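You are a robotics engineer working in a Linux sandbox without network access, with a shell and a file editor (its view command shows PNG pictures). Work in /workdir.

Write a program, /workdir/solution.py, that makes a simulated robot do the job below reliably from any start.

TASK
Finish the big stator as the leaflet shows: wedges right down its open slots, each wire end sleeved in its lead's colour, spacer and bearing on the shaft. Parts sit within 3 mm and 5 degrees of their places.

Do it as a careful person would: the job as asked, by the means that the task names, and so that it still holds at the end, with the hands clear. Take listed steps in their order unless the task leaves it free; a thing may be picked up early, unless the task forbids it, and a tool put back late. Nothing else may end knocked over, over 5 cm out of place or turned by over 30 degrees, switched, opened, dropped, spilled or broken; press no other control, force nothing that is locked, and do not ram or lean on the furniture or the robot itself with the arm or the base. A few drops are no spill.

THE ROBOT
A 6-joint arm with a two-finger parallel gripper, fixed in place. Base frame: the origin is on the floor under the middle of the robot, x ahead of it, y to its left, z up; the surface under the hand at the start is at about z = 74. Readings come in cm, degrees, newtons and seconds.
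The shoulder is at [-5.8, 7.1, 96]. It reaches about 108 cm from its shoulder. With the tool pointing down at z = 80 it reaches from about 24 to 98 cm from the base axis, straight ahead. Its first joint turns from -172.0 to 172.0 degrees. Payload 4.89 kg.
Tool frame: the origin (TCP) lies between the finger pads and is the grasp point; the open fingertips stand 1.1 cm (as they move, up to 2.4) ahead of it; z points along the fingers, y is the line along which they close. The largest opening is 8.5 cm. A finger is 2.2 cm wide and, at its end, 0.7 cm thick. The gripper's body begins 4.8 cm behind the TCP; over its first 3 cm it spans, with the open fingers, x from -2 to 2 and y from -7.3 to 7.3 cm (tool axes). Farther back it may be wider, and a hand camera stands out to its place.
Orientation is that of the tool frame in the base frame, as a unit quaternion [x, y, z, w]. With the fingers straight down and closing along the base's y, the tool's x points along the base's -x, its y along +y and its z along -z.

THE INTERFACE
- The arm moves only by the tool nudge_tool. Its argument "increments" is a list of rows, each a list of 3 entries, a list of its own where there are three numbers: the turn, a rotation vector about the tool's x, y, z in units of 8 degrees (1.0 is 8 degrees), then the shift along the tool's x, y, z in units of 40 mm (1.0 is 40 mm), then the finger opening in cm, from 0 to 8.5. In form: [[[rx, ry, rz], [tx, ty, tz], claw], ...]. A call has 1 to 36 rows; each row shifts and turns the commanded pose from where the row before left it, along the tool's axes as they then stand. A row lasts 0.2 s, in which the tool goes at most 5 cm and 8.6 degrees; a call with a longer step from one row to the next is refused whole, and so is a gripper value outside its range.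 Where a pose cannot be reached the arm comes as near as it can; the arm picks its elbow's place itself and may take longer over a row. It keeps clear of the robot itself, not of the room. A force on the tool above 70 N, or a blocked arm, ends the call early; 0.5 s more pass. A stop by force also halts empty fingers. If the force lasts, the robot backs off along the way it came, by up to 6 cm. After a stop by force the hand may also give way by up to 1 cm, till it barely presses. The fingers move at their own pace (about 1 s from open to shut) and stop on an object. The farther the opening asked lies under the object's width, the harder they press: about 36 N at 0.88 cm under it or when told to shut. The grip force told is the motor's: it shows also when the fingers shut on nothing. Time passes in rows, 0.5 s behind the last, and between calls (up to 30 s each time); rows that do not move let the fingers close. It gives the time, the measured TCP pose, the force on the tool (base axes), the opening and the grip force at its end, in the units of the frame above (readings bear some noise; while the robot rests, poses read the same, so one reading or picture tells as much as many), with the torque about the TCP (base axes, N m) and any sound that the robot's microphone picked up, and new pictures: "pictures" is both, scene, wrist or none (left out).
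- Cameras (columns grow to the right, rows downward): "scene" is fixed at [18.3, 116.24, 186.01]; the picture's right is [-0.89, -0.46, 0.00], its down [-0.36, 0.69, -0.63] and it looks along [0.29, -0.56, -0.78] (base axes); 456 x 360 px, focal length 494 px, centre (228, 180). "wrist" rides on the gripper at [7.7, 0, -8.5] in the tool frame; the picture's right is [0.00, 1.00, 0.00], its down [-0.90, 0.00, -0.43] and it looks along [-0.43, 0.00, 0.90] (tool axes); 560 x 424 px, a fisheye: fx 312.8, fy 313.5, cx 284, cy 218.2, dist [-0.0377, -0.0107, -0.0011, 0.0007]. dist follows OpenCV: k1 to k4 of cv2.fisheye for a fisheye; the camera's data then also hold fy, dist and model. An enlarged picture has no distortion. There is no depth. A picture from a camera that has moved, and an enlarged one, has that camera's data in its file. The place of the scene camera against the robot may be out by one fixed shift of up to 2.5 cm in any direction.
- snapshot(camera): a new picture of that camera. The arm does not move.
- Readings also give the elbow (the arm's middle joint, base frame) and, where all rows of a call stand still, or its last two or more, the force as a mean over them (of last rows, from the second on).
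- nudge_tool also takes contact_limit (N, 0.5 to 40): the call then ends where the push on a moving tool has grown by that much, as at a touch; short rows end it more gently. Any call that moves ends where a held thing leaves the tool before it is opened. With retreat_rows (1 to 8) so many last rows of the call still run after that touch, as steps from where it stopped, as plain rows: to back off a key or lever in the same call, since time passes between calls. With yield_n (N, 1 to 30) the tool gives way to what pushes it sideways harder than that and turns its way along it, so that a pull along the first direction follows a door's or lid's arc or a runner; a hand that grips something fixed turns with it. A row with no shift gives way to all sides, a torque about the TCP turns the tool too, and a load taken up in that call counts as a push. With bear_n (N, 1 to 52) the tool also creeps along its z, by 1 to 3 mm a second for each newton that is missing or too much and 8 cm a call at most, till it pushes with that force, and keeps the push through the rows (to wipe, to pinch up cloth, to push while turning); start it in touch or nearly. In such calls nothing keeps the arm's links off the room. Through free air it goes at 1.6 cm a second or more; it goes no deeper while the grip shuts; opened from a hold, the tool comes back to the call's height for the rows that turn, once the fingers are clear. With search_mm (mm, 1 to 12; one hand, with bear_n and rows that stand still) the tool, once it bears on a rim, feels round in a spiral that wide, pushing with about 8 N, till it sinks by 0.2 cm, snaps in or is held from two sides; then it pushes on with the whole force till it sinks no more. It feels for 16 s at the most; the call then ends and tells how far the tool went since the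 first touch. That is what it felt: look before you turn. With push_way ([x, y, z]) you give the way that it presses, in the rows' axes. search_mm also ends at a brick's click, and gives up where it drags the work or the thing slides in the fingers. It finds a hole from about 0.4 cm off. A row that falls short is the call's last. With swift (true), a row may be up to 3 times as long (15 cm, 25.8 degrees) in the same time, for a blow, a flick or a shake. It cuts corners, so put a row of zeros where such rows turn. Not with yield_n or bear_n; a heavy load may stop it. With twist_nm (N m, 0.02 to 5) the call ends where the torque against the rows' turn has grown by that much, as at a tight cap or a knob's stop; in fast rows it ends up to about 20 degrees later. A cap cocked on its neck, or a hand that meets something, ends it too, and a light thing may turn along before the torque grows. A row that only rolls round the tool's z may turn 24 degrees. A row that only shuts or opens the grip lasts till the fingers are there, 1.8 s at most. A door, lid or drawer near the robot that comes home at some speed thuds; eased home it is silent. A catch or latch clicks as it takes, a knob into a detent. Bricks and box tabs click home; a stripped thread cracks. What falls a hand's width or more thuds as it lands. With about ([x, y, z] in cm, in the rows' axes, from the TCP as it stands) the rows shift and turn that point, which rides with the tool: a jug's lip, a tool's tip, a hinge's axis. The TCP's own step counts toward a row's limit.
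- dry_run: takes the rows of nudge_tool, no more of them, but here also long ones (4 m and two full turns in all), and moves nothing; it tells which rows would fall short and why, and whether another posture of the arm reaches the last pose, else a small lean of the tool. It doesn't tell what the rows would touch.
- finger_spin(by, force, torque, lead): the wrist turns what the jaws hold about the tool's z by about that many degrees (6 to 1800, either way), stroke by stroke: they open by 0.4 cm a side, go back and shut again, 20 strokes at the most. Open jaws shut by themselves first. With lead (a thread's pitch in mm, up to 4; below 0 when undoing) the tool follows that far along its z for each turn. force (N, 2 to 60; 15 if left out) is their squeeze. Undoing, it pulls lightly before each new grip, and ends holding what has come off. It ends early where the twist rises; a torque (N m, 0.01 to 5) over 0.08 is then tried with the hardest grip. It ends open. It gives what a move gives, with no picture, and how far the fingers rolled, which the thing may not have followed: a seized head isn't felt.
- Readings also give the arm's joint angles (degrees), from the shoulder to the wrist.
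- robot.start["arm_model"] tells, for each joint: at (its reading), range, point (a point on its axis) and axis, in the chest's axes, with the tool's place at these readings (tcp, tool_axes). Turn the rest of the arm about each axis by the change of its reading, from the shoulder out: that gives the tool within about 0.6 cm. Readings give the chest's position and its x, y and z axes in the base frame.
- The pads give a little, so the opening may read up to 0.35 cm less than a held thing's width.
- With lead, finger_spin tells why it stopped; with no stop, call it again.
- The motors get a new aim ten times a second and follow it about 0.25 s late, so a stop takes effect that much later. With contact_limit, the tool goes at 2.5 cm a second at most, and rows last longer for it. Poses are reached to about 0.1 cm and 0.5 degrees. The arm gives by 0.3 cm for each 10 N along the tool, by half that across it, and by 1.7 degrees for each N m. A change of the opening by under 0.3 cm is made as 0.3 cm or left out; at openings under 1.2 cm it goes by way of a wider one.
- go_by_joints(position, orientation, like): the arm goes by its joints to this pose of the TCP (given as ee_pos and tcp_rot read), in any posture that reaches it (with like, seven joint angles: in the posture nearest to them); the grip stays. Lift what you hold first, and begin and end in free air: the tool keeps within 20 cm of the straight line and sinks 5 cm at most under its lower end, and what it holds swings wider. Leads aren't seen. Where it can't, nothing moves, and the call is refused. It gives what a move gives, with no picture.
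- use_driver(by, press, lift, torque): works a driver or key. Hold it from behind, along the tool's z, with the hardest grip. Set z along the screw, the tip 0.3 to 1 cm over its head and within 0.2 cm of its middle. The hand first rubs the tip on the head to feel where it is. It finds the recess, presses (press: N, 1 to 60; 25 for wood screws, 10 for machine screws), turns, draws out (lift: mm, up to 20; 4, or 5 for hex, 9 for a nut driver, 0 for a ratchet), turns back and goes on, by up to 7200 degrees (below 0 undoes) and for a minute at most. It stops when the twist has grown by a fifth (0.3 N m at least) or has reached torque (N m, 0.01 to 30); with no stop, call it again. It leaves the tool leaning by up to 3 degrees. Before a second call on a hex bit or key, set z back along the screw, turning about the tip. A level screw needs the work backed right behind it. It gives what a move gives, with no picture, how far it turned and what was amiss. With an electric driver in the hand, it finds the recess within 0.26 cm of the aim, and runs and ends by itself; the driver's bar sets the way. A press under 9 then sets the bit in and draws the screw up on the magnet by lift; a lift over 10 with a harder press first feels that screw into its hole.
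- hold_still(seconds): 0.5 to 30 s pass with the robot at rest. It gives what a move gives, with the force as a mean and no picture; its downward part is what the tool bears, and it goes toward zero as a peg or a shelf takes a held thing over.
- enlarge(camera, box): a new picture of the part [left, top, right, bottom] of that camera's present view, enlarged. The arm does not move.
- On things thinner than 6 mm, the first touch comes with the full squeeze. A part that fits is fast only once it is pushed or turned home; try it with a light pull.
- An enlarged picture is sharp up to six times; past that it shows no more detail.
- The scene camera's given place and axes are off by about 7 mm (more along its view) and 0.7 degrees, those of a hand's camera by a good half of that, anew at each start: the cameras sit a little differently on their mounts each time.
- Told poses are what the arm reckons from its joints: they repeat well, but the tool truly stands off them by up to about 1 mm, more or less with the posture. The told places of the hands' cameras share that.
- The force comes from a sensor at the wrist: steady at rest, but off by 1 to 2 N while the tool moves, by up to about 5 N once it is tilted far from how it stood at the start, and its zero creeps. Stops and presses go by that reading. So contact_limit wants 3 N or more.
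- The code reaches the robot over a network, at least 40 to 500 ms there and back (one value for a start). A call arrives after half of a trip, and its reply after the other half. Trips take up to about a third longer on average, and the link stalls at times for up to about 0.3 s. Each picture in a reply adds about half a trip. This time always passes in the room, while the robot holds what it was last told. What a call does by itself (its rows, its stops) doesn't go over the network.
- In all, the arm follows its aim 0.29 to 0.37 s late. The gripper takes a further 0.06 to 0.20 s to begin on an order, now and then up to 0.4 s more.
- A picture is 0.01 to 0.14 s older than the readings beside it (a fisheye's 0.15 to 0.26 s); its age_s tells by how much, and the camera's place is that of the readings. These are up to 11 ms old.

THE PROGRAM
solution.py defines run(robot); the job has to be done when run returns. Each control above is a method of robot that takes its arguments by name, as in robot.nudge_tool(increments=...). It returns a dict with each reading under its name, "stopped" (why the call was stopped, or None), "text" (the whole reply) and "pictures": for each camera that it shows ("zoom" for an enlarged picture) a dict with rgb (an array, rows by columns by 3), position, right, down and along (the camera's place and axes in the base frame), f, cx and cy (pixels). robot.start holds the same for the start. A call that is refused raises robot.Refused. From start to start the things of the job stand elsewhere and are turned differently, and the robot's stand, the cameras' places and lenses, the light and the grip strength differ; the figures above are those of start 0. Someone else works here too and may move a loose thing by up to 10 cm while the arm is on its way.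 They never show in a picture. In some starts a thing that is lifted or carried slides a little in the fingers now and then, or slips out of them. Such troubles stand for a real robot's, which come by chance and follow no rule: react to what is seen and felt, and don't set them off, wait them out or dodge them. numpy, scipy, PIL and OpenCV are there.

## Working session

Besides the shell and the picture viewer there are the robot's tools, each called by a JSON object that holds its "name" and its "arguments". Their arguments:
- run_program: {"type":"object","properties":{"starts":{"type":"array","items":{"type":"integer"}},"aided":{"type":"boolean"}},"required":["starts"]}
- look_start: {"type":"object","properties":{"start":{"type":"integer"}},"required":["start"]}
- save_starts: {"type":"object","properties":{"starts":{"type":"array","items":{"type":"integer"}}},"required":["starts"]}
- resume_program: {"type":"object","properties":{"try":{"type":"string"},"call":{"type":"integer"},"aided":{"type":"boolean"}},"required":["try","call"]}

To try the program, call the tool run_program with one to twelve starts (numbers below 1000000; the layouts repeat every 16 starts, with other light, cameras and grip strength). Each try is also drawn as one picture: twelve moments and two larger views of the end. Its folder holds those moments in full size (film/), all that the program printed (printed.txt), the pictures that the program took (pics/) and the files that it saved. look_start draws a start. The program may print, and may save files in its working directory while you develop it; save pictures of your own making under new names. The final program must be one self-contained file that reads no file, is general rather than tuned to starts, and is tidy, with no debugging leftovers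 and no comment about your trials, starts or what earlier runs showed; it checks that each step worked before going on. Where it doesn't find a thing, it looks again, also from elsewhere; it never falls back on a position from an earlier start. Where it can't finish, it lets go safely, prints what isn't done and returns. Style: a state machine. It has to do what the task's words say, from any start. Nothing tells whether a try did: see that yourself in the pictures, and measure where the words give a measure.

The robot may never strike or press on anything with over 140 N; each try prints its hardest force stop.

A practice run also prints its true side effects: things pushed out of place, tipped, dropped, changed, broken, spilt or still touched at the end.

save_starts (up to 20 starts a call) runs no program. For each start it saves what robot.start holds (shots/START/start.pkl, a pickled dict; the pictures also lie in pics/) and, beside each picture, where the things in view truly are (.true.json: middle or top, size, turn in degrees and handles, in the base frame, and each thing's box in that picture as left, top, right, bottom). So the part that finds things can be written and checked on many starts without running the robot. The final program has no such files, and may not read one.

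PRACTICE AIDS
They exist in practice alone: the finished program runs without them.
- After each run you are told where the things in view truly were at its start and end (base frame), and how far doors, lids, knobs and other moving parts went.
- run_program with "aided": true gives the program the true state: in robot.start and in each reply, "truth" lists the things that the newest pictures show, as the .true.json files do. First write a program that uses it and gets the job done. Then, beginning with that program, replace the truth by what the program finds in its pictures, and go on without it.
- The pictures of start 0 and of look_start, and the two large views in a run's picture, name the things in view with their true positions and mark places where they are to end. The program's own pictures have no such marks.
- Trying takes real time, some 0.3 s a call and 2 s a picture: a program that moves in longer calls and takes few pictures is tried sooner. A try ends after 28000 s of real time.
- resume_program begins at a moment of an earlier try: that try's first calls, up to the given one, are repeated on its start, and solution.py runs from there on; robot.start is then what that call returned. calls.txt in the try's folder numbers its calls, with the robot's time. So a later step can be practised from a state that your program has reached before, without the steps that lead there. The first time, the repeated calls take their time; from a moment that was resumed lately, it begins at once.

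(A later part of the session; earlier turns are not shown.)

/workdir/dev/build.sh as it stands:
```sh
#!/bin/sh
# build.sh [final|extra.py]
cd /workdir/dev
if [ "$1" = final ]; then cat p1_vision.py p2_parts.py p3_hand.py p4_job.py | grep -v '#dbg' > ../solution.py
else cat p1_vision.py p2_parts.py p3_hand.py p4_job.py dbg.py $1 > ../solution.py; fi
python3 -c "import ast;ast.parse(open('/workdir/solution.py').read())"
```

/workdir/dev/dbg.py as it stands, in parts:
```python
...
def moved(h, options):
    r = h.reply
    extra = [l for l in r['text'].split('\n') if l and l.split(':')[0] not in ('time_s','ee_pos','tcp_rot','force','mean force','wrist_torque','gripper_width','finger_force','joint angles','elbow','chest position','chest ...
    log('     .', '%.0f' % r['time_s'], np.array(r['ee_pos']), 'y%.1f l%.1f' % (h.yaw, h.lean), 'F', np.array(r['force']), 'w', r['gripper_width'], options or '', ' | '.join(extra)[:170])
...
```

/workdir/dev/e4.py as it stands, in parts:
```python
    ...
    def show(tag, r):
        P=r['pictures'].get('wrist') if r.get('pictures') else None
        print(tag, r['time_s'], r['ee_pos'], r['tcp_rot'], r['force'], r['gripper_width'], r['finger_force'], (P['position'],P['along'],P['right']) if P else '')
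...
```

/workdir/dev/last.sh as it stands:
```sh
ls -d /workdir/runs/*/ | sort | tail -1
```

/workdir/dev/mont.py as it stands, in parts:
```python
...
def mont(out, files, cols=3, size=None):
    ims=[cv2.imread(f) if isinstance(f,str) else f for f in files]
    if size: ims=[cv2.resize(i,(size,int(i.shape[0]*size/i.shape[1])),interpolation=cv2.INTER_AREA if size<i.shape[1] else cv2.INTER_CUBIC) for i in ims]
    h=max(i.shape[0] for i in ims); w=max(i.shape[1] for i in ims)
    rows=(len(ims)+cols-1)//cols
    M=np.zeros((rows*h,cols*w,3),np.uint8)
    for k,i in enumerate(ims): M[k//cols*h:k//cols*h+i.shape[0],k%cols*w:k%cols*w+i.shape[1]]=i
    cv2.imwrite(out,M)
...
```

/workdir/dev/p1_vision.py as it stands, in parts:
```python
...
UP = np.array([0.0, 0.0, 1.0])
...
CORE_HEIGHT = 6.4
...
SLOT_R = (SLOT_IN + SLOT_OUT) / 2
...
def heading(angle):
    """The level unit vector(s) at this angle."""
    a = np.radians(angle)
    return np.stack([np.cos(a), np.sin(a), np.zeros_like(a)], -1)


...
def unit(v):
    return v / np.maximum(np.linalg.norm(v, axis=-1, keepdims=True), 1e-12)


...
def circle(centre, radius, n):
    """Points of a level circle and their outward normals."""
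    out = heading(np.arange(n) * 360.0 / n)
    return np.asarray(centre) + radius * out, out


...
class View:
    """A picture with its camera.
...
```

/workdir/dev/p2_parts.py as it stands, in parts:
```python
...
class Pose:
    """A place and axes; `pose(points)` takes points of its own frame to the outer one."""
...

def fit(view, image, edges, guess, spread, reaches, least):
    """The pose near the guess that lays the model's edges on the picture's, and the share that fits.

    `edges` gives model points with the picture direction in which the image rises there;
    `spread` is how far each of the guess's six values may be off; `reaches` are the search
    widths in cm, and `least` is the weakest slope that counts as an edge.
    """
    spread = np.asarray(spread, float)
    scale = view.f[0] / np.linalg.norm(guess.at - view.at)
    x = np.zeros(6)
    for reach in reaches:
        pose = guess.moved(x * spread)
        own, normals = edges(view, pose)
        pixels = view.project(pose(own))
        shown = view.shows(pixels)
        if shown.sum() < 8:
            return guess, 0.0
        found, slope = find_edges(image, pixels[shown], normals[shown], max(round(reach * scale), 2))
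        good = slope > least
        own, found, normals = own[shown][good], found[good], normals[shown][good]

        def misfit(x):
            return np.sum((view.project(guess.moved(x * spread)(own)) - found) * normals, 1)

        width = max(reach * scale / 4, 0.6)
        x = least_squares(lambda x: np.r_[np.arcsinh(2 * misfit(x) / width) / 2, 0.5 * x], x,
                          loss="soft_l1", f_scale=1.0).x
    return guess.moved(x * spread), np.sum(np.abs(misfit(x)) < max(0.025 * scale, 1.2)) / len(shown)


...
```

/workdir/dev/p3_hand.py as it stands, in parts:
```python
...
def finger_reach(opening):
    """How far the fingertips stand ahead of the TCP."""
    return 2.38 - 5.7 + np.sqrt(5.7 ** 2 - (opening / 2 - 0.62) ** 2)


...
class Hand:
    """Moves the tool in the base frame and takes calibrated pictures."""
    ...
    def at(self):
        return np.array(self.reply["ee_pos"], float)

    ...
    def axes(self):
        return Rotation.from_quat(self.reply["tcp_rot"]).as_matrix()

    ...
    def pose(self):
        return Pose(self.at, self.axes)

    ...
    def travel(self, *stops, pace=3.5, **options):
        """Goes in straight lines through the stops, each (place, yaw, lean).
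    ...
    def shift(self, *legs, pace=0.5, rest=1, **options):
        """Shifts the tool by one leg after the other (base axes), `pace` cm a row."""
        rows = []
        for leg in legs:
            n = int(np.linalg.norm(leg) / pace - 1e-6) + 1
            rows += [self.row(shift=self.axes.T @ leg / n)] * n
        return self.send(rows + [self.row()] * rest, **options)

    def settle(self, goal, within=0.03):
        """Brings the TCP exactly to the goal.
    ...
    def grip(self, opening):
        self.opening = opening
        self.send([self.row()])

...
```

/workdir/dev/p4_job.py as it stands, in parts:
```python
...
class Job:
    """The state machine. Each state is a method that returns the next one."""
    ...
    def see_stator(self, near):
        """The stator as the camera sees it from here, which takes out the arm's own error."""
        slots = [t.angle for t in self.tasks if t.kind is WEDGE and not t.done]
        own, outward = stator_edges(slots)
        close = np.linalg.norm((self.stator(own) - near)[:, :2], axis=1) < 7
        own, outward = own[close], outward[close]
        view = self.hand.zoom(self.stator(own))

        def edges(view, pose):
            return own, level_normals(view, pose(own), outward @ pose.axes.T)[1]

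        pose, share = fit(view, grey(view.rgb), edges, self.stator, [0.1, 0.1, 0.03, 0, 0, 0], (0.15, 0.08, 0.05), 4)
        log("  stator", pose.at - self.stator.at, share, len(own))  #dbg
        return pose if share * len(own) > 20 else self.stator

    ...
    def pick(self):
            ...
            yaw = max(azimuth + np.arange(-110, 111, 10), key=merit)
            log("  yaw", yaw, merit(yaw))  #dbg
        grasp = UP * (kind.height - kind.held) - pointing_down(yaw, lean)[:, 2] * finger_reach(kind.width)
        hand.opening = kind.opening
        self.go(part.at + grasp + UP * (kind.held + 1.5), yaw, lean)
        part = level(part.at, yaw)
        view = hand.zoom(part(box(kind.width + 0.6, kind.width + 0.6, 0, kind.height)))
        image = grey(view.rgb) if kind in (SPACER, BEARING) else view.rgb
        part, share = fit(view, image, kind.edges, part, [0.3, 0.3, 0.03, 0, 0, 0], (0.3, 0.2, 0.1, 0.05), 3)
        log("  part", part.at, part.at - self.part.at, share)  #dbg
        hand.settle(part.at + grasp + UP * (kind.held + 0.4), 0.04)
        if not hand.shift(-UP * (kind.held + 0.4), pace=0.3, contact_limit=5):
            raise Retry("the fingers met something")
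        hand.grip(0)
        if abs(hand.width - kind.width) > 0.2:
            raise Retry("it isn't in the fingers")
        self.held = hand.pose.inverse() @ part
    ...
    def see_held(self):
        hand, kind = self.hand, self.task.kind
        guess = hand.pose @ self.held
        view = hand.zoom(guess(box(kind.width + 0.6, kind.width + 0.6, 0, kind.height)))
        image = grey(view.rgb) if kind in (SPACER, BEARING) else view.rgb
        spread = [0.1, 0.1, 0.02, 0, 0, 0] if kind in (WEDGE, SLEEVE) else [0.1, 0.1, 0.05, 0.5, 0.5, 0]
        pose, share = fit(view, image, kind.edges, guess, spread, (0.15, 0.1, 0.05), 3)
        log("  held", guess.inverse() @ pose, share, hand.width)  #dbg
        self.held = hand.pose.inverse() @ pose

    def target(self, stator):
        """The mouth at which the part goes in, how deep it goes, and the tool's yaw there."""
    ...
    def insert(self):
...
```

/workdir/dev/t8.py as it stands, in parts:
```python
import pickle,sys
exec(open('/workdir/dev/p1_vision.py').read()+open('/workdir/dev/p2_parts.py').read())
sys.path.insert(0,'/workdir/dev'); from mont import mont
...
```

View /workdir/runs/014_start0/film.png

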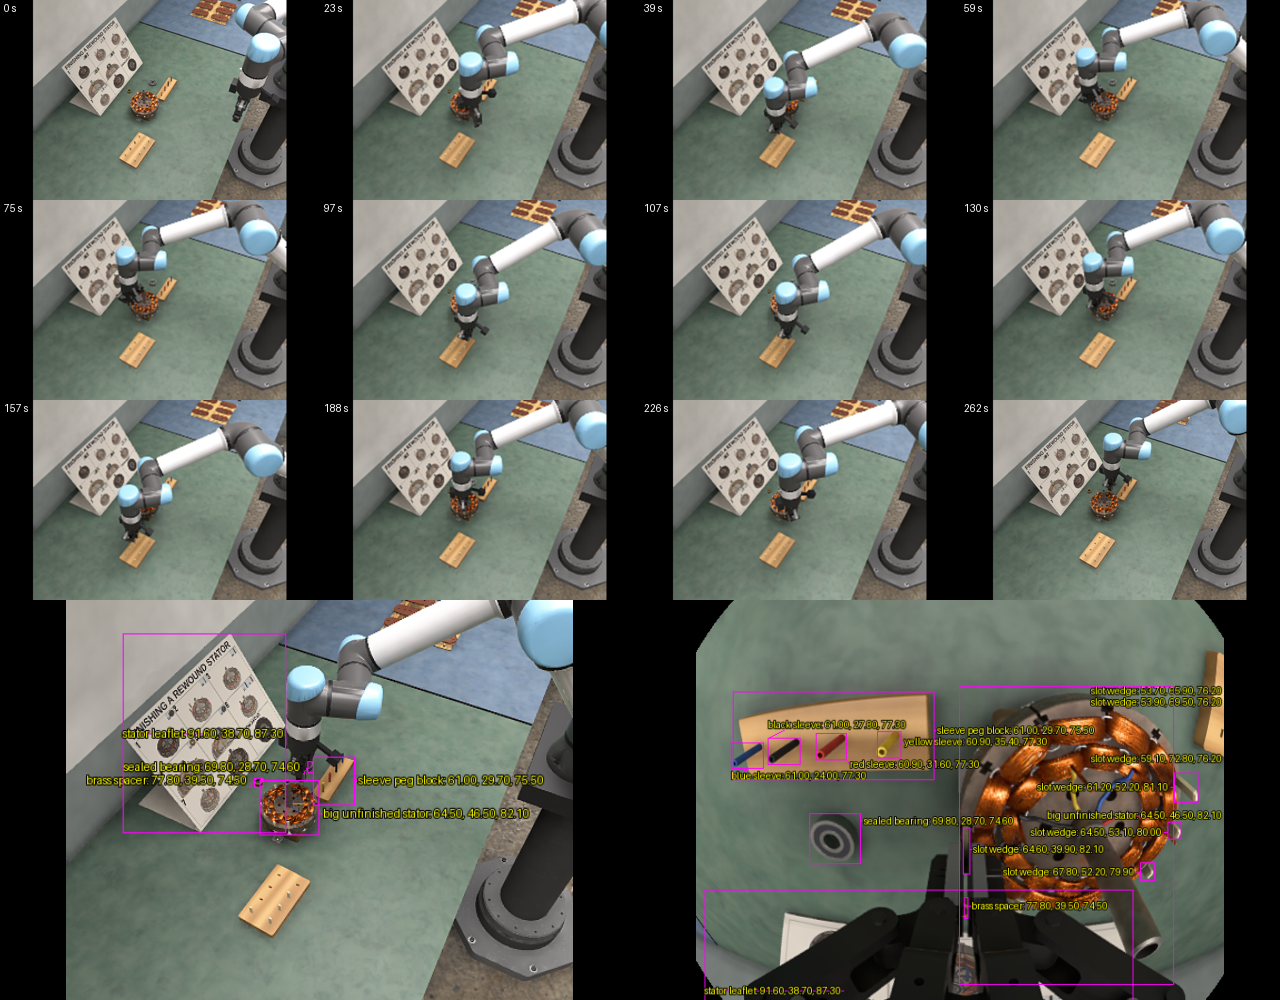

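```bash
cd /workdir; sed -i 's/if l and l.split/if l and not l.startswith("stops so far") and l.split/; s/\[:170\]/.replace("the force on the tool changed by as much as was asked; the commanded pose now lies on the row'"'"'s line","CONTACT")[:110]/' dev/dbg.py; R=$(sh dev/last.sh); sed 's/stops so far: 1, the hardest at 70 N//; s/{.contact_limit.: /c{/' $R/log.txt | grep -v stand | cut -c1-130 | sed -n '/seat wedge at 120/,$p'
cat > dev/load.py <<'E'
import pickle,sys,glob,os,time
exec(''.join(open('/workdir/dev/'+f).read() for f in ('p1_vision.py','p2_parts.py','p3_hand.py')))
sys.path.insert(0,'/workdir/dev'); from mont import mont
np.set_printoptions(precision=2,suppress=True,linewidth=200)
def log(*a): pass
def load(f):
    d=pickle.load(open(f,'rb')); d['pic']['rgb']=cv2.imdecode(d['png'],1)[:,:,::-1].copy()
    v=View(d['pic'],d['mount']); v.d=d; v.who=d['who']; v.ctx={k:(Pose(*x) if isinstance(x,tuple) else x) for k,x in d['ctx'].items()}
    v.tool=Pose(d['last']['ee_pos'],Rotation.from_quat(d['last']['tcp_rot']).as_matrix()); v.name=f
    return v
def views(run,who=None,task=None,state=None):
    for f in sorted(glob.glob(run+'/v*.pkl')):
        d=pickle.load(open(f,'rb'))
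        if (who is None or d['who'] in who) and (task is None or task in (d['ctx'].get('task') or '')) and (state is None or d['ctx'].get('state') in state): yield load(f)
def bgr(v): return v.rgb[:,:,::-1].copy()
def dots(im,px,c=(0,0,255),r=1):
    for u in np.reshape(px,(-1,2)): cv2.circle(im,(int((u[0]-.5)*16),int((u[1]-.5)*16)),r*16,c,-1,cv2.LINE_AA,4)
def label(im,t): cv2.putText(im,t,(4,16),0,.55,(0,0,0),3); cv2.putText(im,t,(4,16),0,.55,(255,255,255),1); return im
E
cat > dev/show.py <<'E'
# show.py run cols size who[,who] [task] | show.py run cols size n1,n2..
exec(open('/workdir/dev/load.py').read())
run,cols,size,who=sys.argv[1:5]
V=[load('%s/v%03d.pkl'%(run,int(n))) for n in who.split(',')] if who[0].isdigit() else list(views(run,who.split(','),sys.argv[5] if len(sys.argv)>5 else None))
mont('/workdir/m.png',[label(bgr(v),v.name[-8:-4]+' '+v.who+' '+str(v.ctx.get('task'))) for v in V],int(cols),int(size) or None)
E
python3 dev/show.py $R 5 360 pick,see_held,see_stator,verify
```

```text
STATE seat wedge at 120 degrees
     . 210 [61.43 52.26 85.9 ] y29.8 l0.1 F [-0.9  0.4 -0.9] w 0.00  
     . 212 [61.03 52.41 85.91] y29.8 l0.1 F [-0.6  0.4 -0.1] w 0.00  
     . 214 [61.06 52.46 85.92] y29.7 l0.1 F [-0.6  0.4 -0.5] w 0.00  
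  settle 2 [ 0.01  0.03 -0.02]
     . 218 [61.   52.5  84.83] y29.7 l-0.4 F [-6.5 -3.4 25. ] w 0.00 {'bear_n': 25} 
  seated 0.96 25.00
     . 221 [61.04 52.53 86.55] y29.7 l0.1 F [-0.1  0.5 -0.2] w 0.00  
STATE verify wedge at 120 degrees
     . 222 [61.06 52.53 88.53] y29.7 l0.1 F [-0.3  0.2 -0.3] w 0.00  
     # v026 verify
STATE choose wedge at 120 degrees
STATE find wedge at 270 degrees
     . 226 [51.81 62.05 96.34] y50.3 l-0.1 F [-0.4 -0.8 -0.2] w 0.00  
     # v027 look_at
  find wedge block 0.86
  fit wedge block [56.38 67.43 74.04] -3.38 0.87
     # v028 find
  fit wedge block [56.34 67.44 74.04] -3.38 0.75
STATE pick wedge at 270 degrees
     . 231 [58.89 69.07 81.72] y-3.5 l-3.3 F [-0.3  0.4  0.1] w 1.60  
     # v029 pick
  part [58.95 69.13 74.86] [0.   0.05 0.23] 0.79
     . 234 [58.81 69.16 80.83] y-3.5 l-3.3 F [-0.2  0.4  0.1] w 1.60  
  settle 1 [-0.01 -0.02 -0.01]
     . 236 [58.83 69.12 79.47] y-3.4 l-3.3 F [-0.7  0.  -0.2] w 1.60 c{5} 
     . 238 [58.81 69.15 79.37] y-3.4 l-3.3 F [-0.3  0.3  0.1] w 0.28  
     . 242 [58.8  69.13 82.39] y-3.4 l-3.3 F [-1.   0.3 -0.9] w 0.28  
     # v030 see_held
  held [-0.18  0.   -0.  ]/[0. 0. 0.] 0.44 0.28
STATE carry wedge at 270 degrees
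     . 246 [64.6  39.87 86.99] y0.1 l-3.4 F [-0.7 -0.1  0. ] w 0.28  
STATE insert wedge at 270 degrees
     # v031 see_stator
  stator [-0.03 -0.02  0.04] 0.93 115
     # v032 see_held
  held [ 0.03  0.03 -0.03]/[0. 0. 0.] 0.37 0.28
     . 251 [64.53 39.78 85.34] y0.1 l-3.4 F [-0.6  0.   0.1] w 0.28  
     . 253 [64.52 39.81 85.32] y0.1 l-3.4 F [-0.5  0.4 -0.3] w 0.28  
     . 256 [64.54 39.8  85.36] y0.1 l-3.4 F [-0.4  0.2 -0.4] w 0.28  
  settle 3 [ 0.02  0.   -0.04]
     . 258 [64.54 39.8  85.3 ] y0.1 l-3.4 F [0.2 0.1 0.8] w 0.28 c{5}  | stopped in row 5: the force on the tool changed by as muc
  entered -0.28 1.20
     . 259 [64.53 39.8  85.3 ] y0.1 l-3.4 F [-0.7 -0.1  4.1] w 0.28 c{6} 
  sunk -0.28 4.50
     . 261 [64.54 39.81 85.3 ] y0.1 l-3.6 F [-1.8 -0.2  7.9] w 0.28 c{6} 
  sunk -0.28 8.30
RETRY it doesn't go in
STATE recover wedge at 270 degrees
     # v033 recover
```

View /workdir/m.png

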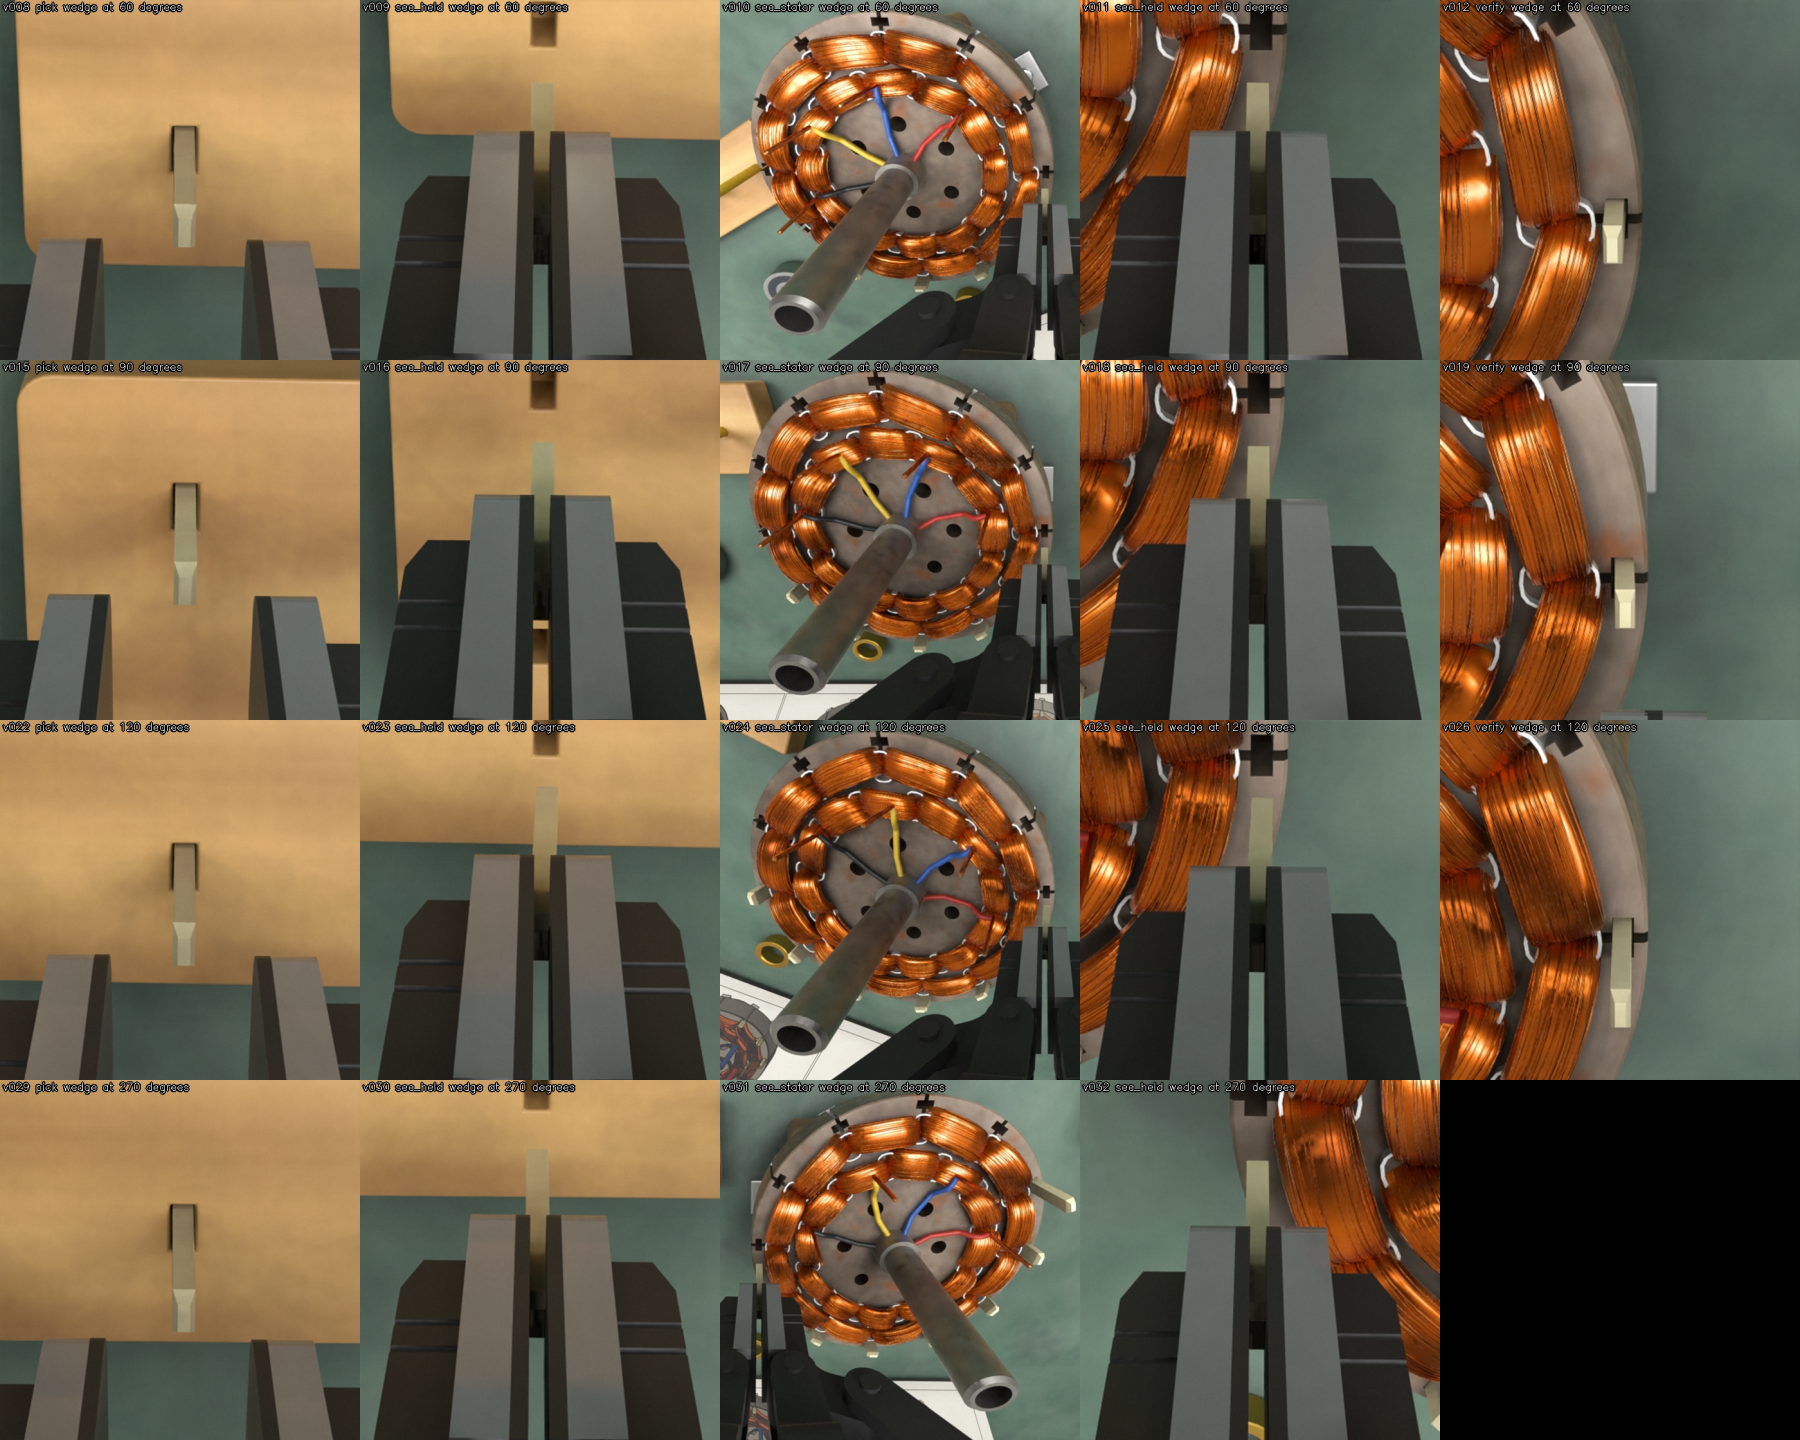

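```bash
cd /workdir; python3 - <<'E'
s=open('/workdir/dev/p2_parts.py').read()
s=s.replace('''def fit(view,''','''def only(edges, wanted):
    """The part of the edges whose height in their own frame is wanted."""
    def some(view, pose):
        own, normals = edges(view, pose)
        keep = wanted(own[:, 2])
        return own[keep], normals[keep]
    return some


def fit(view,''')
open('/workdir/dev/p2_parts.py','w').write(s)
s=open('/workdir/dev/p4_job.py').read()
s=s.replace("[0.1, 0.1, 0.03, 0, 0, 0], (0.15, 0.08, 0.05), 4)","[0.1, 0.1, 0, 0, 0, 0], (0.15, 0.08, 0.05), 4)")
s=s.replace("fit(view, image, kind.edges, part, [0.3, 0.3, 0.03, 0, 0, 0]","fit(view, image, only(kind.edges, lambda z: z > kind.height - 1.0), part, [0.3, 0.3, 0, 0, 0, 0]")
s=s.replace("[0.1, 0.1, 0.02, 0, 0, 0] if","[0.1, 0.1, 0, 0, 0, 0] if")
s=s.replace("fit(view, image, kind.edges, guess, spread,","fit(view, image, only(kind.edges, lambda z: (z < 0.8) | (kind.height < 2)), guess, spread,")
open('/workdir/dev/p4_job.py','w').write(s)
E
cat > dev/x4.py <<'E'
def _insert(self):
    hand = self.hand
    mouth, depth, _ = self.target(self.see_stator(hand.at)); self.see_held()
    offset = hand.axes @ self.held.at
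    sunk = lambda: mouth[2] - hand.pose(self.held.at)[2]
    offs={60:[(0,.3),(0,.12),(0,-.12),(0,0)],90:[(.35,0),(.2,0),(-.2,0),(0,0)],120:[(0,.07),(0,-.07),(0,0)],270:[(.12,0),(-.12,0),(0,0)]}[self.task.angle]
    for dx,dy in offs:
        hand.settle(mouth + UP * 0.3 - offset + hand.axes@[dx,dy,0]); zero=hand.push; o=[]
        hand.shift(-UP*.2,rest=2)
        for i in range(14):
            hand.shift(-UP*.12,pace=.12,rest=2); e=hand.axes.T@(hand.pose(self.held.at)-mouth)
            o.append('%.2f:%.1f(%.2f,%.2f)'%(sunk(),hand.push-zero,e[0],e[1]))
            if sunk()>(.75 if dx==dy==0 else .25) or hand.push-zero>20: break
        print(self.task.angle,dx,dy,' '.join(o))
        if dx or dy:
            hand.shift(UP*2.5,pace=.3); a=self.held.at.copy(); self.see_held(); print('   slid',self.held.at-a); offset = hand.axes @ self.held.at
    hand.shift(UP * (hand.push - zero) / hand.STIFFNESS, rest=3); hand.grip(1.3); hand.shift(UP*1.5); hand.grip(0)
    top = mouth + UP * 1.05; aside = 0.4 * unit((top - self.stator.at) * [1, 1, 0])
    hand.settle(np.r_[(top + aside)[:2], hand.at[2]], 0.04); o=[]; hand.shift(-UP*.4); p0=hand.at
    for i in range(24):
        hand.shift(-UP*.2,pace=.1,rest=2); e=hand.axes.T@(hand.at-p0)
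        o.append('%.2f:%.1f(%.2f,%.2f w%.1f)'%(hand.at[2]-finger_reach(0)-top[2],hand.push-zero,e[0],e[1],hand.width))
        if hand.push-zero>36 or hand.width>.1: break
    print('  seat',' '.join(o)); hand.shift(UP*3); self.mouth=mouth
    return self.verify if self.task.angle!=270 else self.park
Job.insert=_insert
E
sh dev/build.sh x4.py
```

```text
(no output)
```

{"name": "run_program", "arguments": {"starts": [0]}}

```text
start 0: the program ran to its end; ended at 681 s after 368 calls; force stops 1, the hardest at 92 N; side effects: none; picture: runs/015_start0/film.png
truly, at the start (base frame, cm): red sleeve middle [60.9, 31.6, 77.3], turned -90.0 degrees; yellow sleeve middle [60.9, 35.4, 77.3], turned -90.0 degrees; brass spacer middle [77.8, 39.5, 74.5], turned 85.0 degrees; sealed bearing middle [69.8, 28.7, 74.6], turned 85.0 degrees
truly, at the end (base frame, cm): slot wedge middle [66.8, 52.9, 80.8], turned -91.0 degrees; slot wedge middle [54.1, 73.1, 76.2], turned -93.0 degrees; slot wedge middle [64.5, 39.9, 79.9], turned -90.0 degrees; slot wedge middle [53.7, 65.9, 76.2], turned -93.0 degrees; slot wedge middle [62.4, 59.5, 74.1], turned 63.0 degrees; slot wedge middle [59.1, 72.8, 76.2], turned -93.0 degrees; slot wedge middle [58.9, 69.2, 76.2], turned -93.0 degrees; slot wedge middle [61.2, 52.2, 79.9], turned -60.0 degrees; red sleeve middle [60.9, 31.6, 77.3], turned -90.0 degrees; blue sleeve middle [61.0, 24.0, 77.3], turned -90.0 degrees; yellow sleeve middle [60.9, 35.4, 77.3], turned -90.0 degrees; black sleeve middle [61.0, 27.8, 77.3], turned -90.0 degrees; brass spacer middle [77.8, 39.5, 74.5], turned 85.0 degrees; sealed bearing middle [69.8, 28.7, 74.6], turned 85.0 degrees; big unfinished stator middle [64.5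, 46.5, 82.1], turned -90.0 degrees; sleeve peg block middle [61.0, 29.7, 75.5], turned -90.0 degrees
7 w0.0) -0.68:11.9(-0.01,0.07 w0.0) -0.71:14.9(-0.02,0.09 w0.0) -0.72:18.3(-0.03,0.10 w0.0) -0.73:22.3(-0.05,0.12 w0.0) -0.75:26.0(-0.09,0.13 w0.0) -0.75:29.0(-0.15,0.14 w0.0) -0.78:32.4(-0.17,0.19 w0.0) -0.89:32.6(-0.18,0.45 w0.0) -0.90:35.4(-0.17,0.48 w0.0) -0.91:39.5(-0.18,0.51 w0.0)
120 0 0.07 -0.03:0.4(0.03,0.08) 0.02:2.6(0.03,0.08) 0.02:4.6(0.01,0.08) 0.02:6.7(0.01,0.08) 0.06:8.1(0.03,0.06) 0.24:6.9(0.03,0.07) 0.40:7.6(0.02,0.07)
   slid [ 0.06 -0.06  0.  ]
120 0 -0.07 -0.04:2.2(0.02,-0.05) 0.01:4.3(0.06,-0.04) 0.01:5.4(0.08,-0.05) 0.01:7.3(0.06,-0.05) 0.05:9.6(0.03,-0.04) 0.34:6.1(0.02,-0.04)
   slid [0.04 0.03 0.  ]
120 0 0 -0.02:0.7(-0.02,0.02) 0.01:3.6(0.00,0.02) 0.01:5.6(0.00,0.02) 0.03:7.2(0.01,0.03) 0.29:5.7(0.03,0.00) 0.29:8.4(0.03,0.00) 0.42:8.7(0.03,0.02) 0.47:9.1(0.03,0.03) 0.50:11.6(0.02,0.03) 0.61:11.2(0.08,0.02) 0.67:12.1(0.01,0.03) 0.76:13.4(0.02,0.02)
  seat 1.40:2.5(0.02,-0.02 w0.0) 1.36:4.7(0.02,-0.02 w0.0) 1.35:8.4(0.00,-0.02 w0.0) 1.25:11.3(-0.06,-0.01 w0.0) 1.19:13.0(-0.06,0.00 w0.0) 1.15:15.5(-0.04,-0.00 w0.0) 1.06:18.3(-0.01,-0.01 w0.0) 1.01:22.2(-0.02,-0.00 w0.0) 0.95:25.7(0.02,0.02 w0.0) 0.42:19.2(0.06,-0.06 w0.0) 0.13:16.4(0.11,-0.06 w0.0) -0.02:18.3(0.06,-0.06 w0.0) -0.12:21.2(0.08,-0.02 w0.0) -0.13:23.6(0.08,-0.02 w0.0) -0.16:26.8(0.09,-0.02 w0.0) -0.18:30.9(0.10,-0.00 w0.0) -0.21:34.7(0.11,-0.00 w0.0) -0.51:4.7(0.08,0.37 w0.0) -0.51:7.2(0.07,0.38 w0.0) -0.51:11.8(0.06,0.38 w0.0) -0.51:15.3(0.07,0.41 w0.0) -0.51:19.4(0.07,0.39 w0.0) -0.51:23.2(0.07,0.41 w0.0) -0.51:27.2(0.07,0.39 w0.0)
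270 0.12 0 -0.03:0.0(0.14,0.01) 0.02:1.1(0.13,0.01) 0.18:1.8(0.11,-0.01) 0.27:3.0(0.12,-0.01)
   slid [-0.02 -0.02  0.  ]
270 -0.12 0 -0.04:2.3(-0.05,0.01) -0.02:5.4(-0.02,0.04) 0.03:5.7(-0.00,0.01) 0.04:7.4(-0.04,-0.00) 0.04:9.2(-0.05,0.02) 0.50:3.7(-0.04,0.04)
   slid [ 0.07  0.03 -0.  ]
270 0 0 -0.03:0.4(0.05,0.01) 0.07:1.2(0.04,-0.00) 0.24:0.4(0.04,-0.01) 0.27:1.6(0.04,0.01) 0.37:2.7(0.03,-0.02) 0.49:2.8(0.04,0.00) 0.51:3.7(0.04,0.00) 0.62:5.0(0.02,-0.01) 0.74:5.2(0.04,0.00) 0.82:6.0(0.02,0.00)
  seat 1.31:2.7(-0.02,0.02 w0.0) 1.23:5.6(0.00,0.03 w0.0) 1.05:6.4(-0.02,0.04 w0.0) 0.98:8.4(-0.03,0.02 w0.0) 0.79:7.8(0.00,0.02 w0.0) 0.57:8.1(0.01,0.01 w0.0) 0.38:7.3(0.04,0.03 w0.0) 0.18:6.6(0.03,0.04 w0.0) 0.02:7.7(0.03,0.01 w0.0) -0.03:10.4(0.04,0.02 w0.0) -0.05:13.9(0.07,0.02 w0.0) -0.07:18.4(0.07,0.04 w0.0) -0.10:22.8(0.06,0.05 w0.0) -0.11:24.7(0.04,0.05 w0.0) -0.13:28.8(0.04,0.04 w0.0) -0.15:33.2(0.05,0.05 w0.0) -0.20:37.2(0.04,0.03 w0.0)
```

```bash
cd /workdir; R=$(sh dev/last.sh); head -18 $R/printed.txt | cut -c1-420; grep -E 'part|held|stator \[' $R/log.txt | head -40;  python3 dev/show.py $R 6 300 see_held,verify
```

```text
60 0 0.3 -0.12:2.8(0.03,0.29) -0.12:5.0(0.04,0.30) -0.12:6.9(0.04,0.30) -0.12:8.2(0.03,0.31) -0.12:12.3(0.02,0.35) -0.13:14.0(0.00,0.38) -0.13:15.7(-0.01,0.36) -0.13:17.3(-0.01,0.40) -0.00:17.2(-0.01,0.39) 0.11:17.1(-0.01,0.38) 0.23:17.6(-0.00,0.39) 0.30:18.7(-0.01,0.37)
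   slid [ 0.14  0.04 -0.  ]
60 0 0.12 -0.00:-0.3(0.01,0.13) 0.12:-0.2(0.00,0.11) 0.24:-0.4(0.01,0.14) 0.30:2.2(0.02,0.14)
   slid [ 0.01  0.02 -0.  ]
60 0 -0.12 0.03:-0.1(-0.00,-0.14) 0.12:0.6(0.00,-0.13) 0.26:0.1(-0.01,-0.12)
   slid [ 0.05 -0.1   0.  ]
60 0 0 -0.03:0.4(-0.01,0.03) 0.13:0.4(-0.00,0.04) 0.22:0.3(0.01,0.06) 0.31:1.9(0.01,0.04) 0.31:4.5(0.01,0.04) 0.31:6.3(0.00,0.05) 0.31:8.1(0.00,0.05) 0.31:9.8(0.00,0.06) 0.31:13.5(-0.00,0.08) 0.31:15.3(-0.01,0.09) 0.31:17.4(-0.02,0.11) 0.33:18.3(-0.03,0.10) 0.43:19.1(-0.05,0.13) 0.50:20.0(-0.06,0.12)
  seat 1.38:-0.1(0.01,-0.03 w0.0) 1.21:0.1(0.02,-0.00 w0.0) 0.99:0.3(0.03,-0.01 w0.0) 0.78:0.1(0.01,-0.02 w0.0) 0.61:-0.2(0.03,-0.02 w0.0) 0.39:-0.2(0.01,0.00 w0.0) 0.21:1.8(0.00,0.00 w0.0) 0.03:0.9(0.03,0.01 w0.0) -0.18:0.7(0.01,0.02 w0.0) -0.34:1.3(0.02,0.05 w0.0) -0.45:2.9(0.02,0.06 w0.0) -0.49:6.2(-0.02,0.06 w0.0) -0.49:10.0(-0.02,0.06 w0.0) -0.52:12.9(-0.03,0.06 w0.0) -0.56:16.0(-0.05,0.06 w0.0) -0.65:17.6(-0.13
90 0.35 0 -0.11:4.1(0.35,0.00) -0.11:5.8(0.35,0.00) -0.11:7.6(0.34,0.01) -0.11:9.8(0.32,0.02) -0.11:11.8(0.31,0.03) -0.11:13.4(0.28,0.05) -0.08:15.9(0.23,0.04) 0.01:16.7(0.14,0.06) 0.12:16.4(0.07,0.04) 0.16:17.6(0.07,0.05) 0.25:18.4(0.03,0.06)
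   slid [ 0.02  0.03 -0.  ]
90 0.2 0 -0.00:0.3(0.22,-0.02) 0.13:0.8(0.24,-0.01) 0.23:0.2(0.21,-0.02) 0.23:3.0(0.20,-0.02) 0.23:6.6(0.20,-0.01) 0.23:8.6(0.19,-0.01) 0.23:10.5(0.18,-0.00) 0.23:11.7(0.16,-0.00) 0.26:13.5(0.13,0.02)
   slid [-0.   -0.05  0.  ]
90 -0.2 0 -0.02:-0.1(-0.23,0.00) 0.06:0.2(-0.23,-0.01) 0.23:-0.6(-0.22,-0.02) 0.33:-0.4(-0.22,0.00)
   slid [-0.05  0.04 -0.  ]
90 0 0 -0.03:-0.4(-0.01,-0.02) 0.12:0.1(0.03,-0.00) 0.23:-0.1(0.02,-0.03) 0.26:1.6(0.02,-0.03) 0.27:4.5(0.02,-0.02) 0.27:6.6(0.01,-0.02) 0.27:8.2(-0.00,-0.01) 0.28:11.7(-0.02,-0.00) 0.28:13.2(-0.05,-0.00) 0.32:14.6(-0.15,0.02) 0.34:16.5(-0.19,0.03) 0.35:18.3(-0.21,0.03) 0.38:19.0(-0.26,0.05) 0.44:20.3(-0.33,0.05)
  seat 1.42:0.0(0.01,0.00 w0.0) 1.24:-0.4(0.02,-0.01 w0.0) 1.02:-0.2(0.02,0.03 w0.0) 0.84:0.0(0.01,0.01 w0.0) 0.62:-0.3(0.02,-0.01 w0.0) 0.49:0.0(0.01,0.00 w0.0) 0.44:2.7(0.01,0.00 w0.0) 0.37:6.6(0.02,0.03 w0.0) 0.29:7.8(-0.02,0.02 w0.0) 0.20:9.0(-0.05,0.06 w0.0) 0.07:10.8(-0.06,0.07 w0.0) -0.10:11.8(-0.10,0.09 w0.0) -0.17:13.5(-0.07,0.21 w0.0) -0.68:9.6(0.00,0.07 w0.0) -0.68:11.9(-0.01,0.07 w0.0) -0.71:14.9(-0.02,0.
120 0 0.07 -0.03:0.4(0.03,0.08) 0.02:2.6(0.03,0.08) 0.02:4.6(0.01,0.08) 0.02:6.7(0.01,0.08) 0.06:8.1(0.03,0.06) 0.24:6.9(0.03,0.07) 0.40:7.6(0.02,0.07)
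   slid [ 0.06 -0.06  0.  ]
  part [58.54 61.97 74.64] [0.04 0.08 0.  ] 0.91
     # v009 see_held
  held [0.   0.02 0.  ]/[0. 0. 0.] 1.00 0.28
  stator [ 0.01 -0.06  0.  ] 0.83 110
     # v011 see_held
  held [-0.01 -0.    0.  ]/[0. 0. 0.] 1.00 0.28
     # v012 see_held
  held [-0.14  0.04  0.  ]/[0. 0. 0.] 0.19 0.28
     # v013 see_held
  held [-0.01  0.02  0.  ]/[0. 0. 0.] 0.34 0.28
     # v014 see_held
  held [-0.05 -0.1   0.  ]/[0. 0. 0.] 0.38 0.28
  part [53.55 62.27 74.64] [0.02 0.06 0.  ] 0.91
     # v019 see_held
  held [-0.04  0.02  0.  ]/[0. 0. 0.] 1.00 0.28
  stator [ 0.02 -0.04  0.  ] 0.83 115
     # v021 see_held
  held [-0.03 -0.03  0.  ]/[0. 0. 0.] 1.00 0.28
     # v022 see_held
  held [-0.02  0.03  0.  ]/[0. 0. 0.] 1.00 0.28
     # v023 see_held
  held [ 0.   -0.05  0.  ]/[0. 0. 0.] 1.00 0.28
     # v024 see_held
  held [0.05 0.04 0.  ]/[0. 0. 0.] 0.91 0.28
  part [59.03 65.53 74.64] [0.29 0.04 0.  ] 0.75
     # v029 see_held
  held [-0.27 -0.01  0.  ]/[0. 0. 0.] 1.00 0.28
  stator [ 0.06 -0.02  0.  ] 0.75 111
     # v031 see_held
  held [-0.02 -0.   -0.  ]/[0. 0. 0.] 1.00 0.28
     # v032 see_held
  held [-0.06 -0.06  0.  ]/[0. 0. 0.] 1.00 0.28
     # v033 see_held
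  held [-0.04  0.03  0.  ]/[0. 0. 0.] 1.00 0.28
  part [53.98 69.46 74.64] [0.01 0.04 0.  ] 0.96
     # v038 see_held
  held [-0.03 -0.03  0.  ]/[0. 0. 0.] 1.00 0.28
  stator [-0.    0.03  0.  ] 0.77 115
     # v040 see_held
  held [-0.    0.04  0.  ]/[0. 0. 0.] 1.00 0.28
```

View /workdir/m.png

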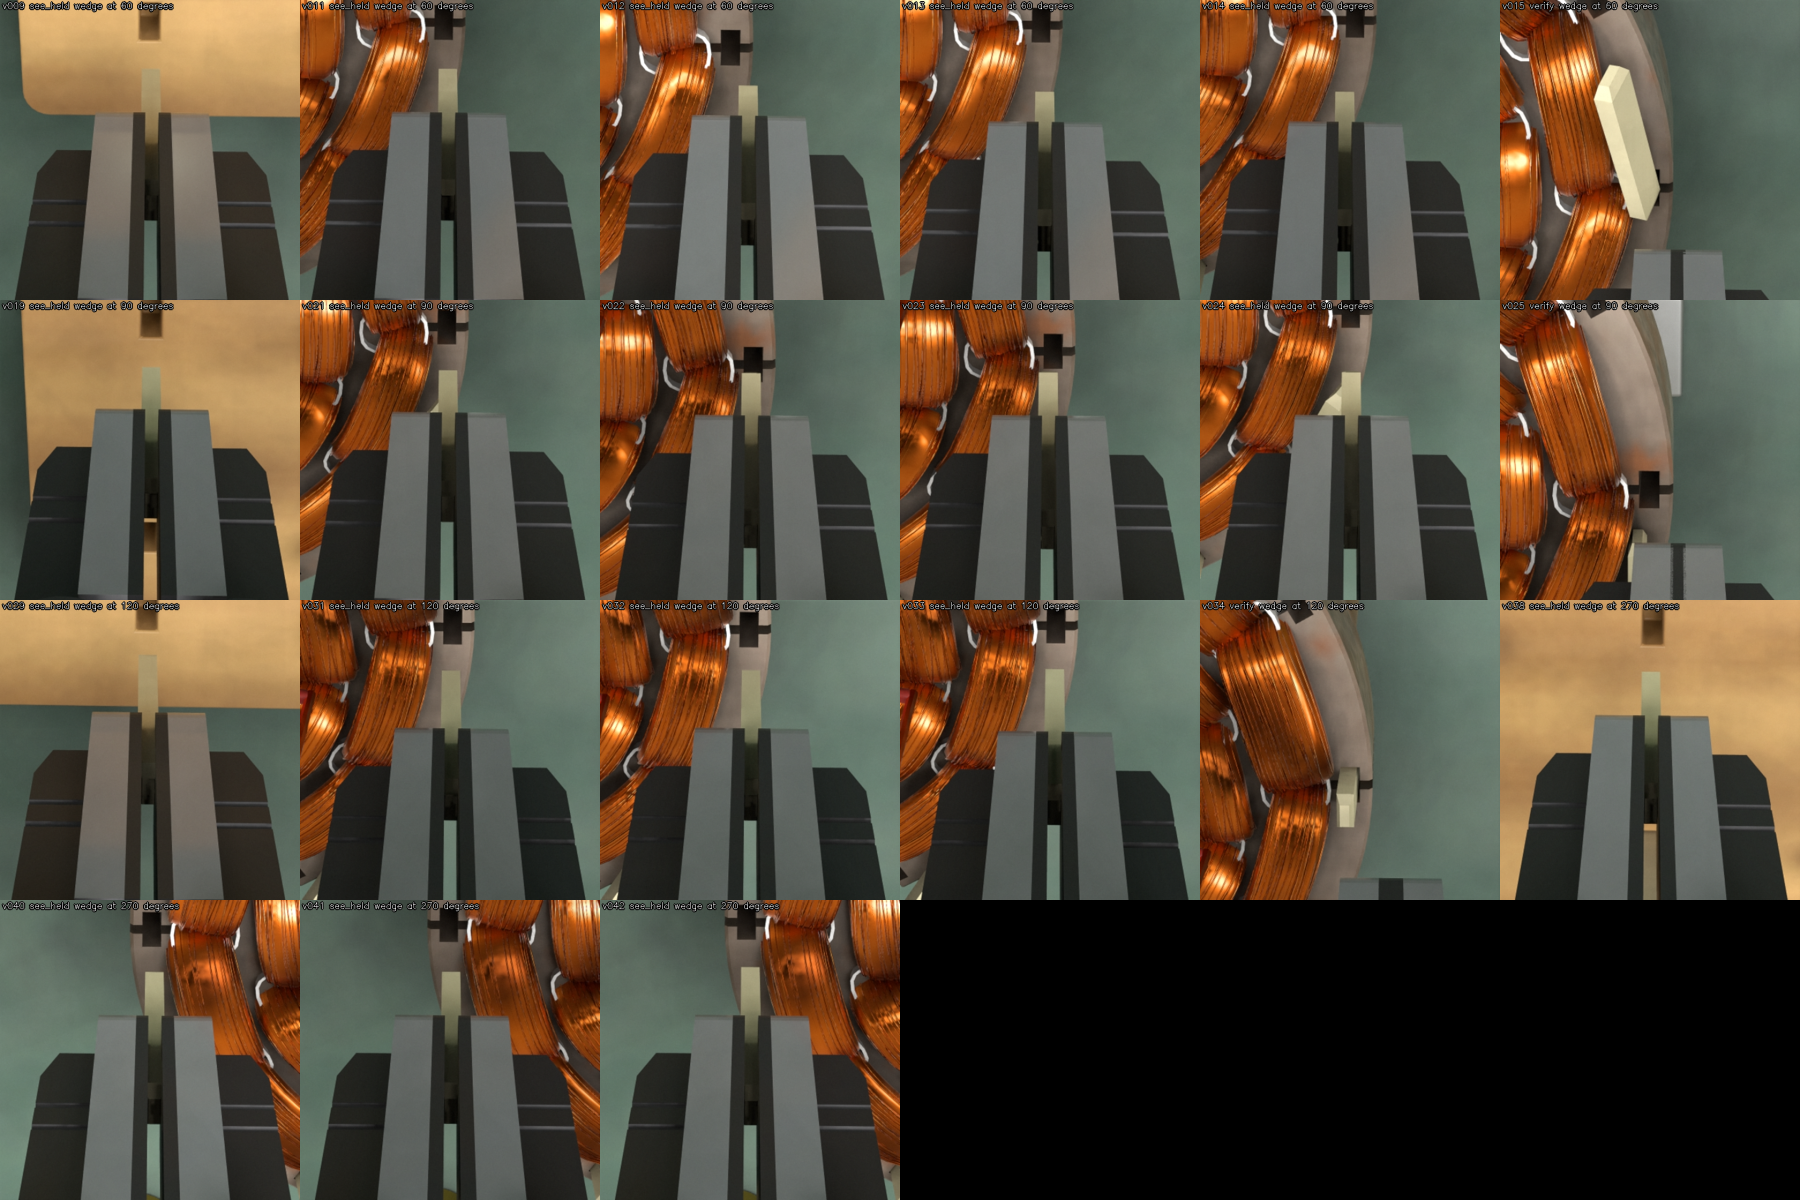

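```bash
cd /workdir
R=$(sh dev/last.sh); tail -8 $R/calls.txt; grep -A2 calibrated $R/log.txt; cat > dev/x5.py <<'E'
def run(robot):
    robot.start['pictures']={k:robot.snapshot(camera=k)['pictures'][k] for k in('wrist',)}
    h=Hand(robot); h.opening=0; c=np.array([64.55,46.47,80.44]); top=c+SLOT_R*heading(270.)+UP*1.05
    for yaw,rad,tan in ((0,.2,0),(0,.3,0),(0,.45,0),(90,.5,0),(90,.5,.35),(45,.35,0)):
        g=top+rad*heading(270.)+tan*heading(0.)+UP*(finger_reach(0)+.3)
        h.travel((np.r_[h.at[:2],90],h.yaw,0),(g+UP*3,yaw,0),(g,yaw,0)); h.settle(g); zero=h.push; p0=h.at; o=[]
        for i in range(10):
            h.shift(-UP*.35,pace=.12,rest=2); e=h.at-p0
            o.append('%.2f:%.0f(%.2f,%.2f w%.1f)'%(h.at[2]-finger_reach(0)-top[2],h.push-zero,e[0],e[1],h.width))
            if h.push-zero>46 or h.width>.2 or h.at[2]<p0[2]-.7: break
        print(yaw,rad,tan,' '.join(o)); h.shift(UP*4)
E
sh dev/build.sh x5.py
```

```text
361 668.6 s nudge_tool
362 670.4 s nudge_tool
363 672.2 s nudge_tool
364 674.0 s nudge_tool
365 676.4 s nudge_tool
366 679.8 s nudge_tool
367 680.1 s snapshot
368 680.6 s enlarge
calibrated [ 64.58  46.47  80.44 360.03] [-0.1  -0.21 -0.42 -0.15 -0.17 -0.66  0.27] [0.08 0.07 0.12 0.09] 0.03
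  find wedge block 0.92
  find peg block 0.97
```

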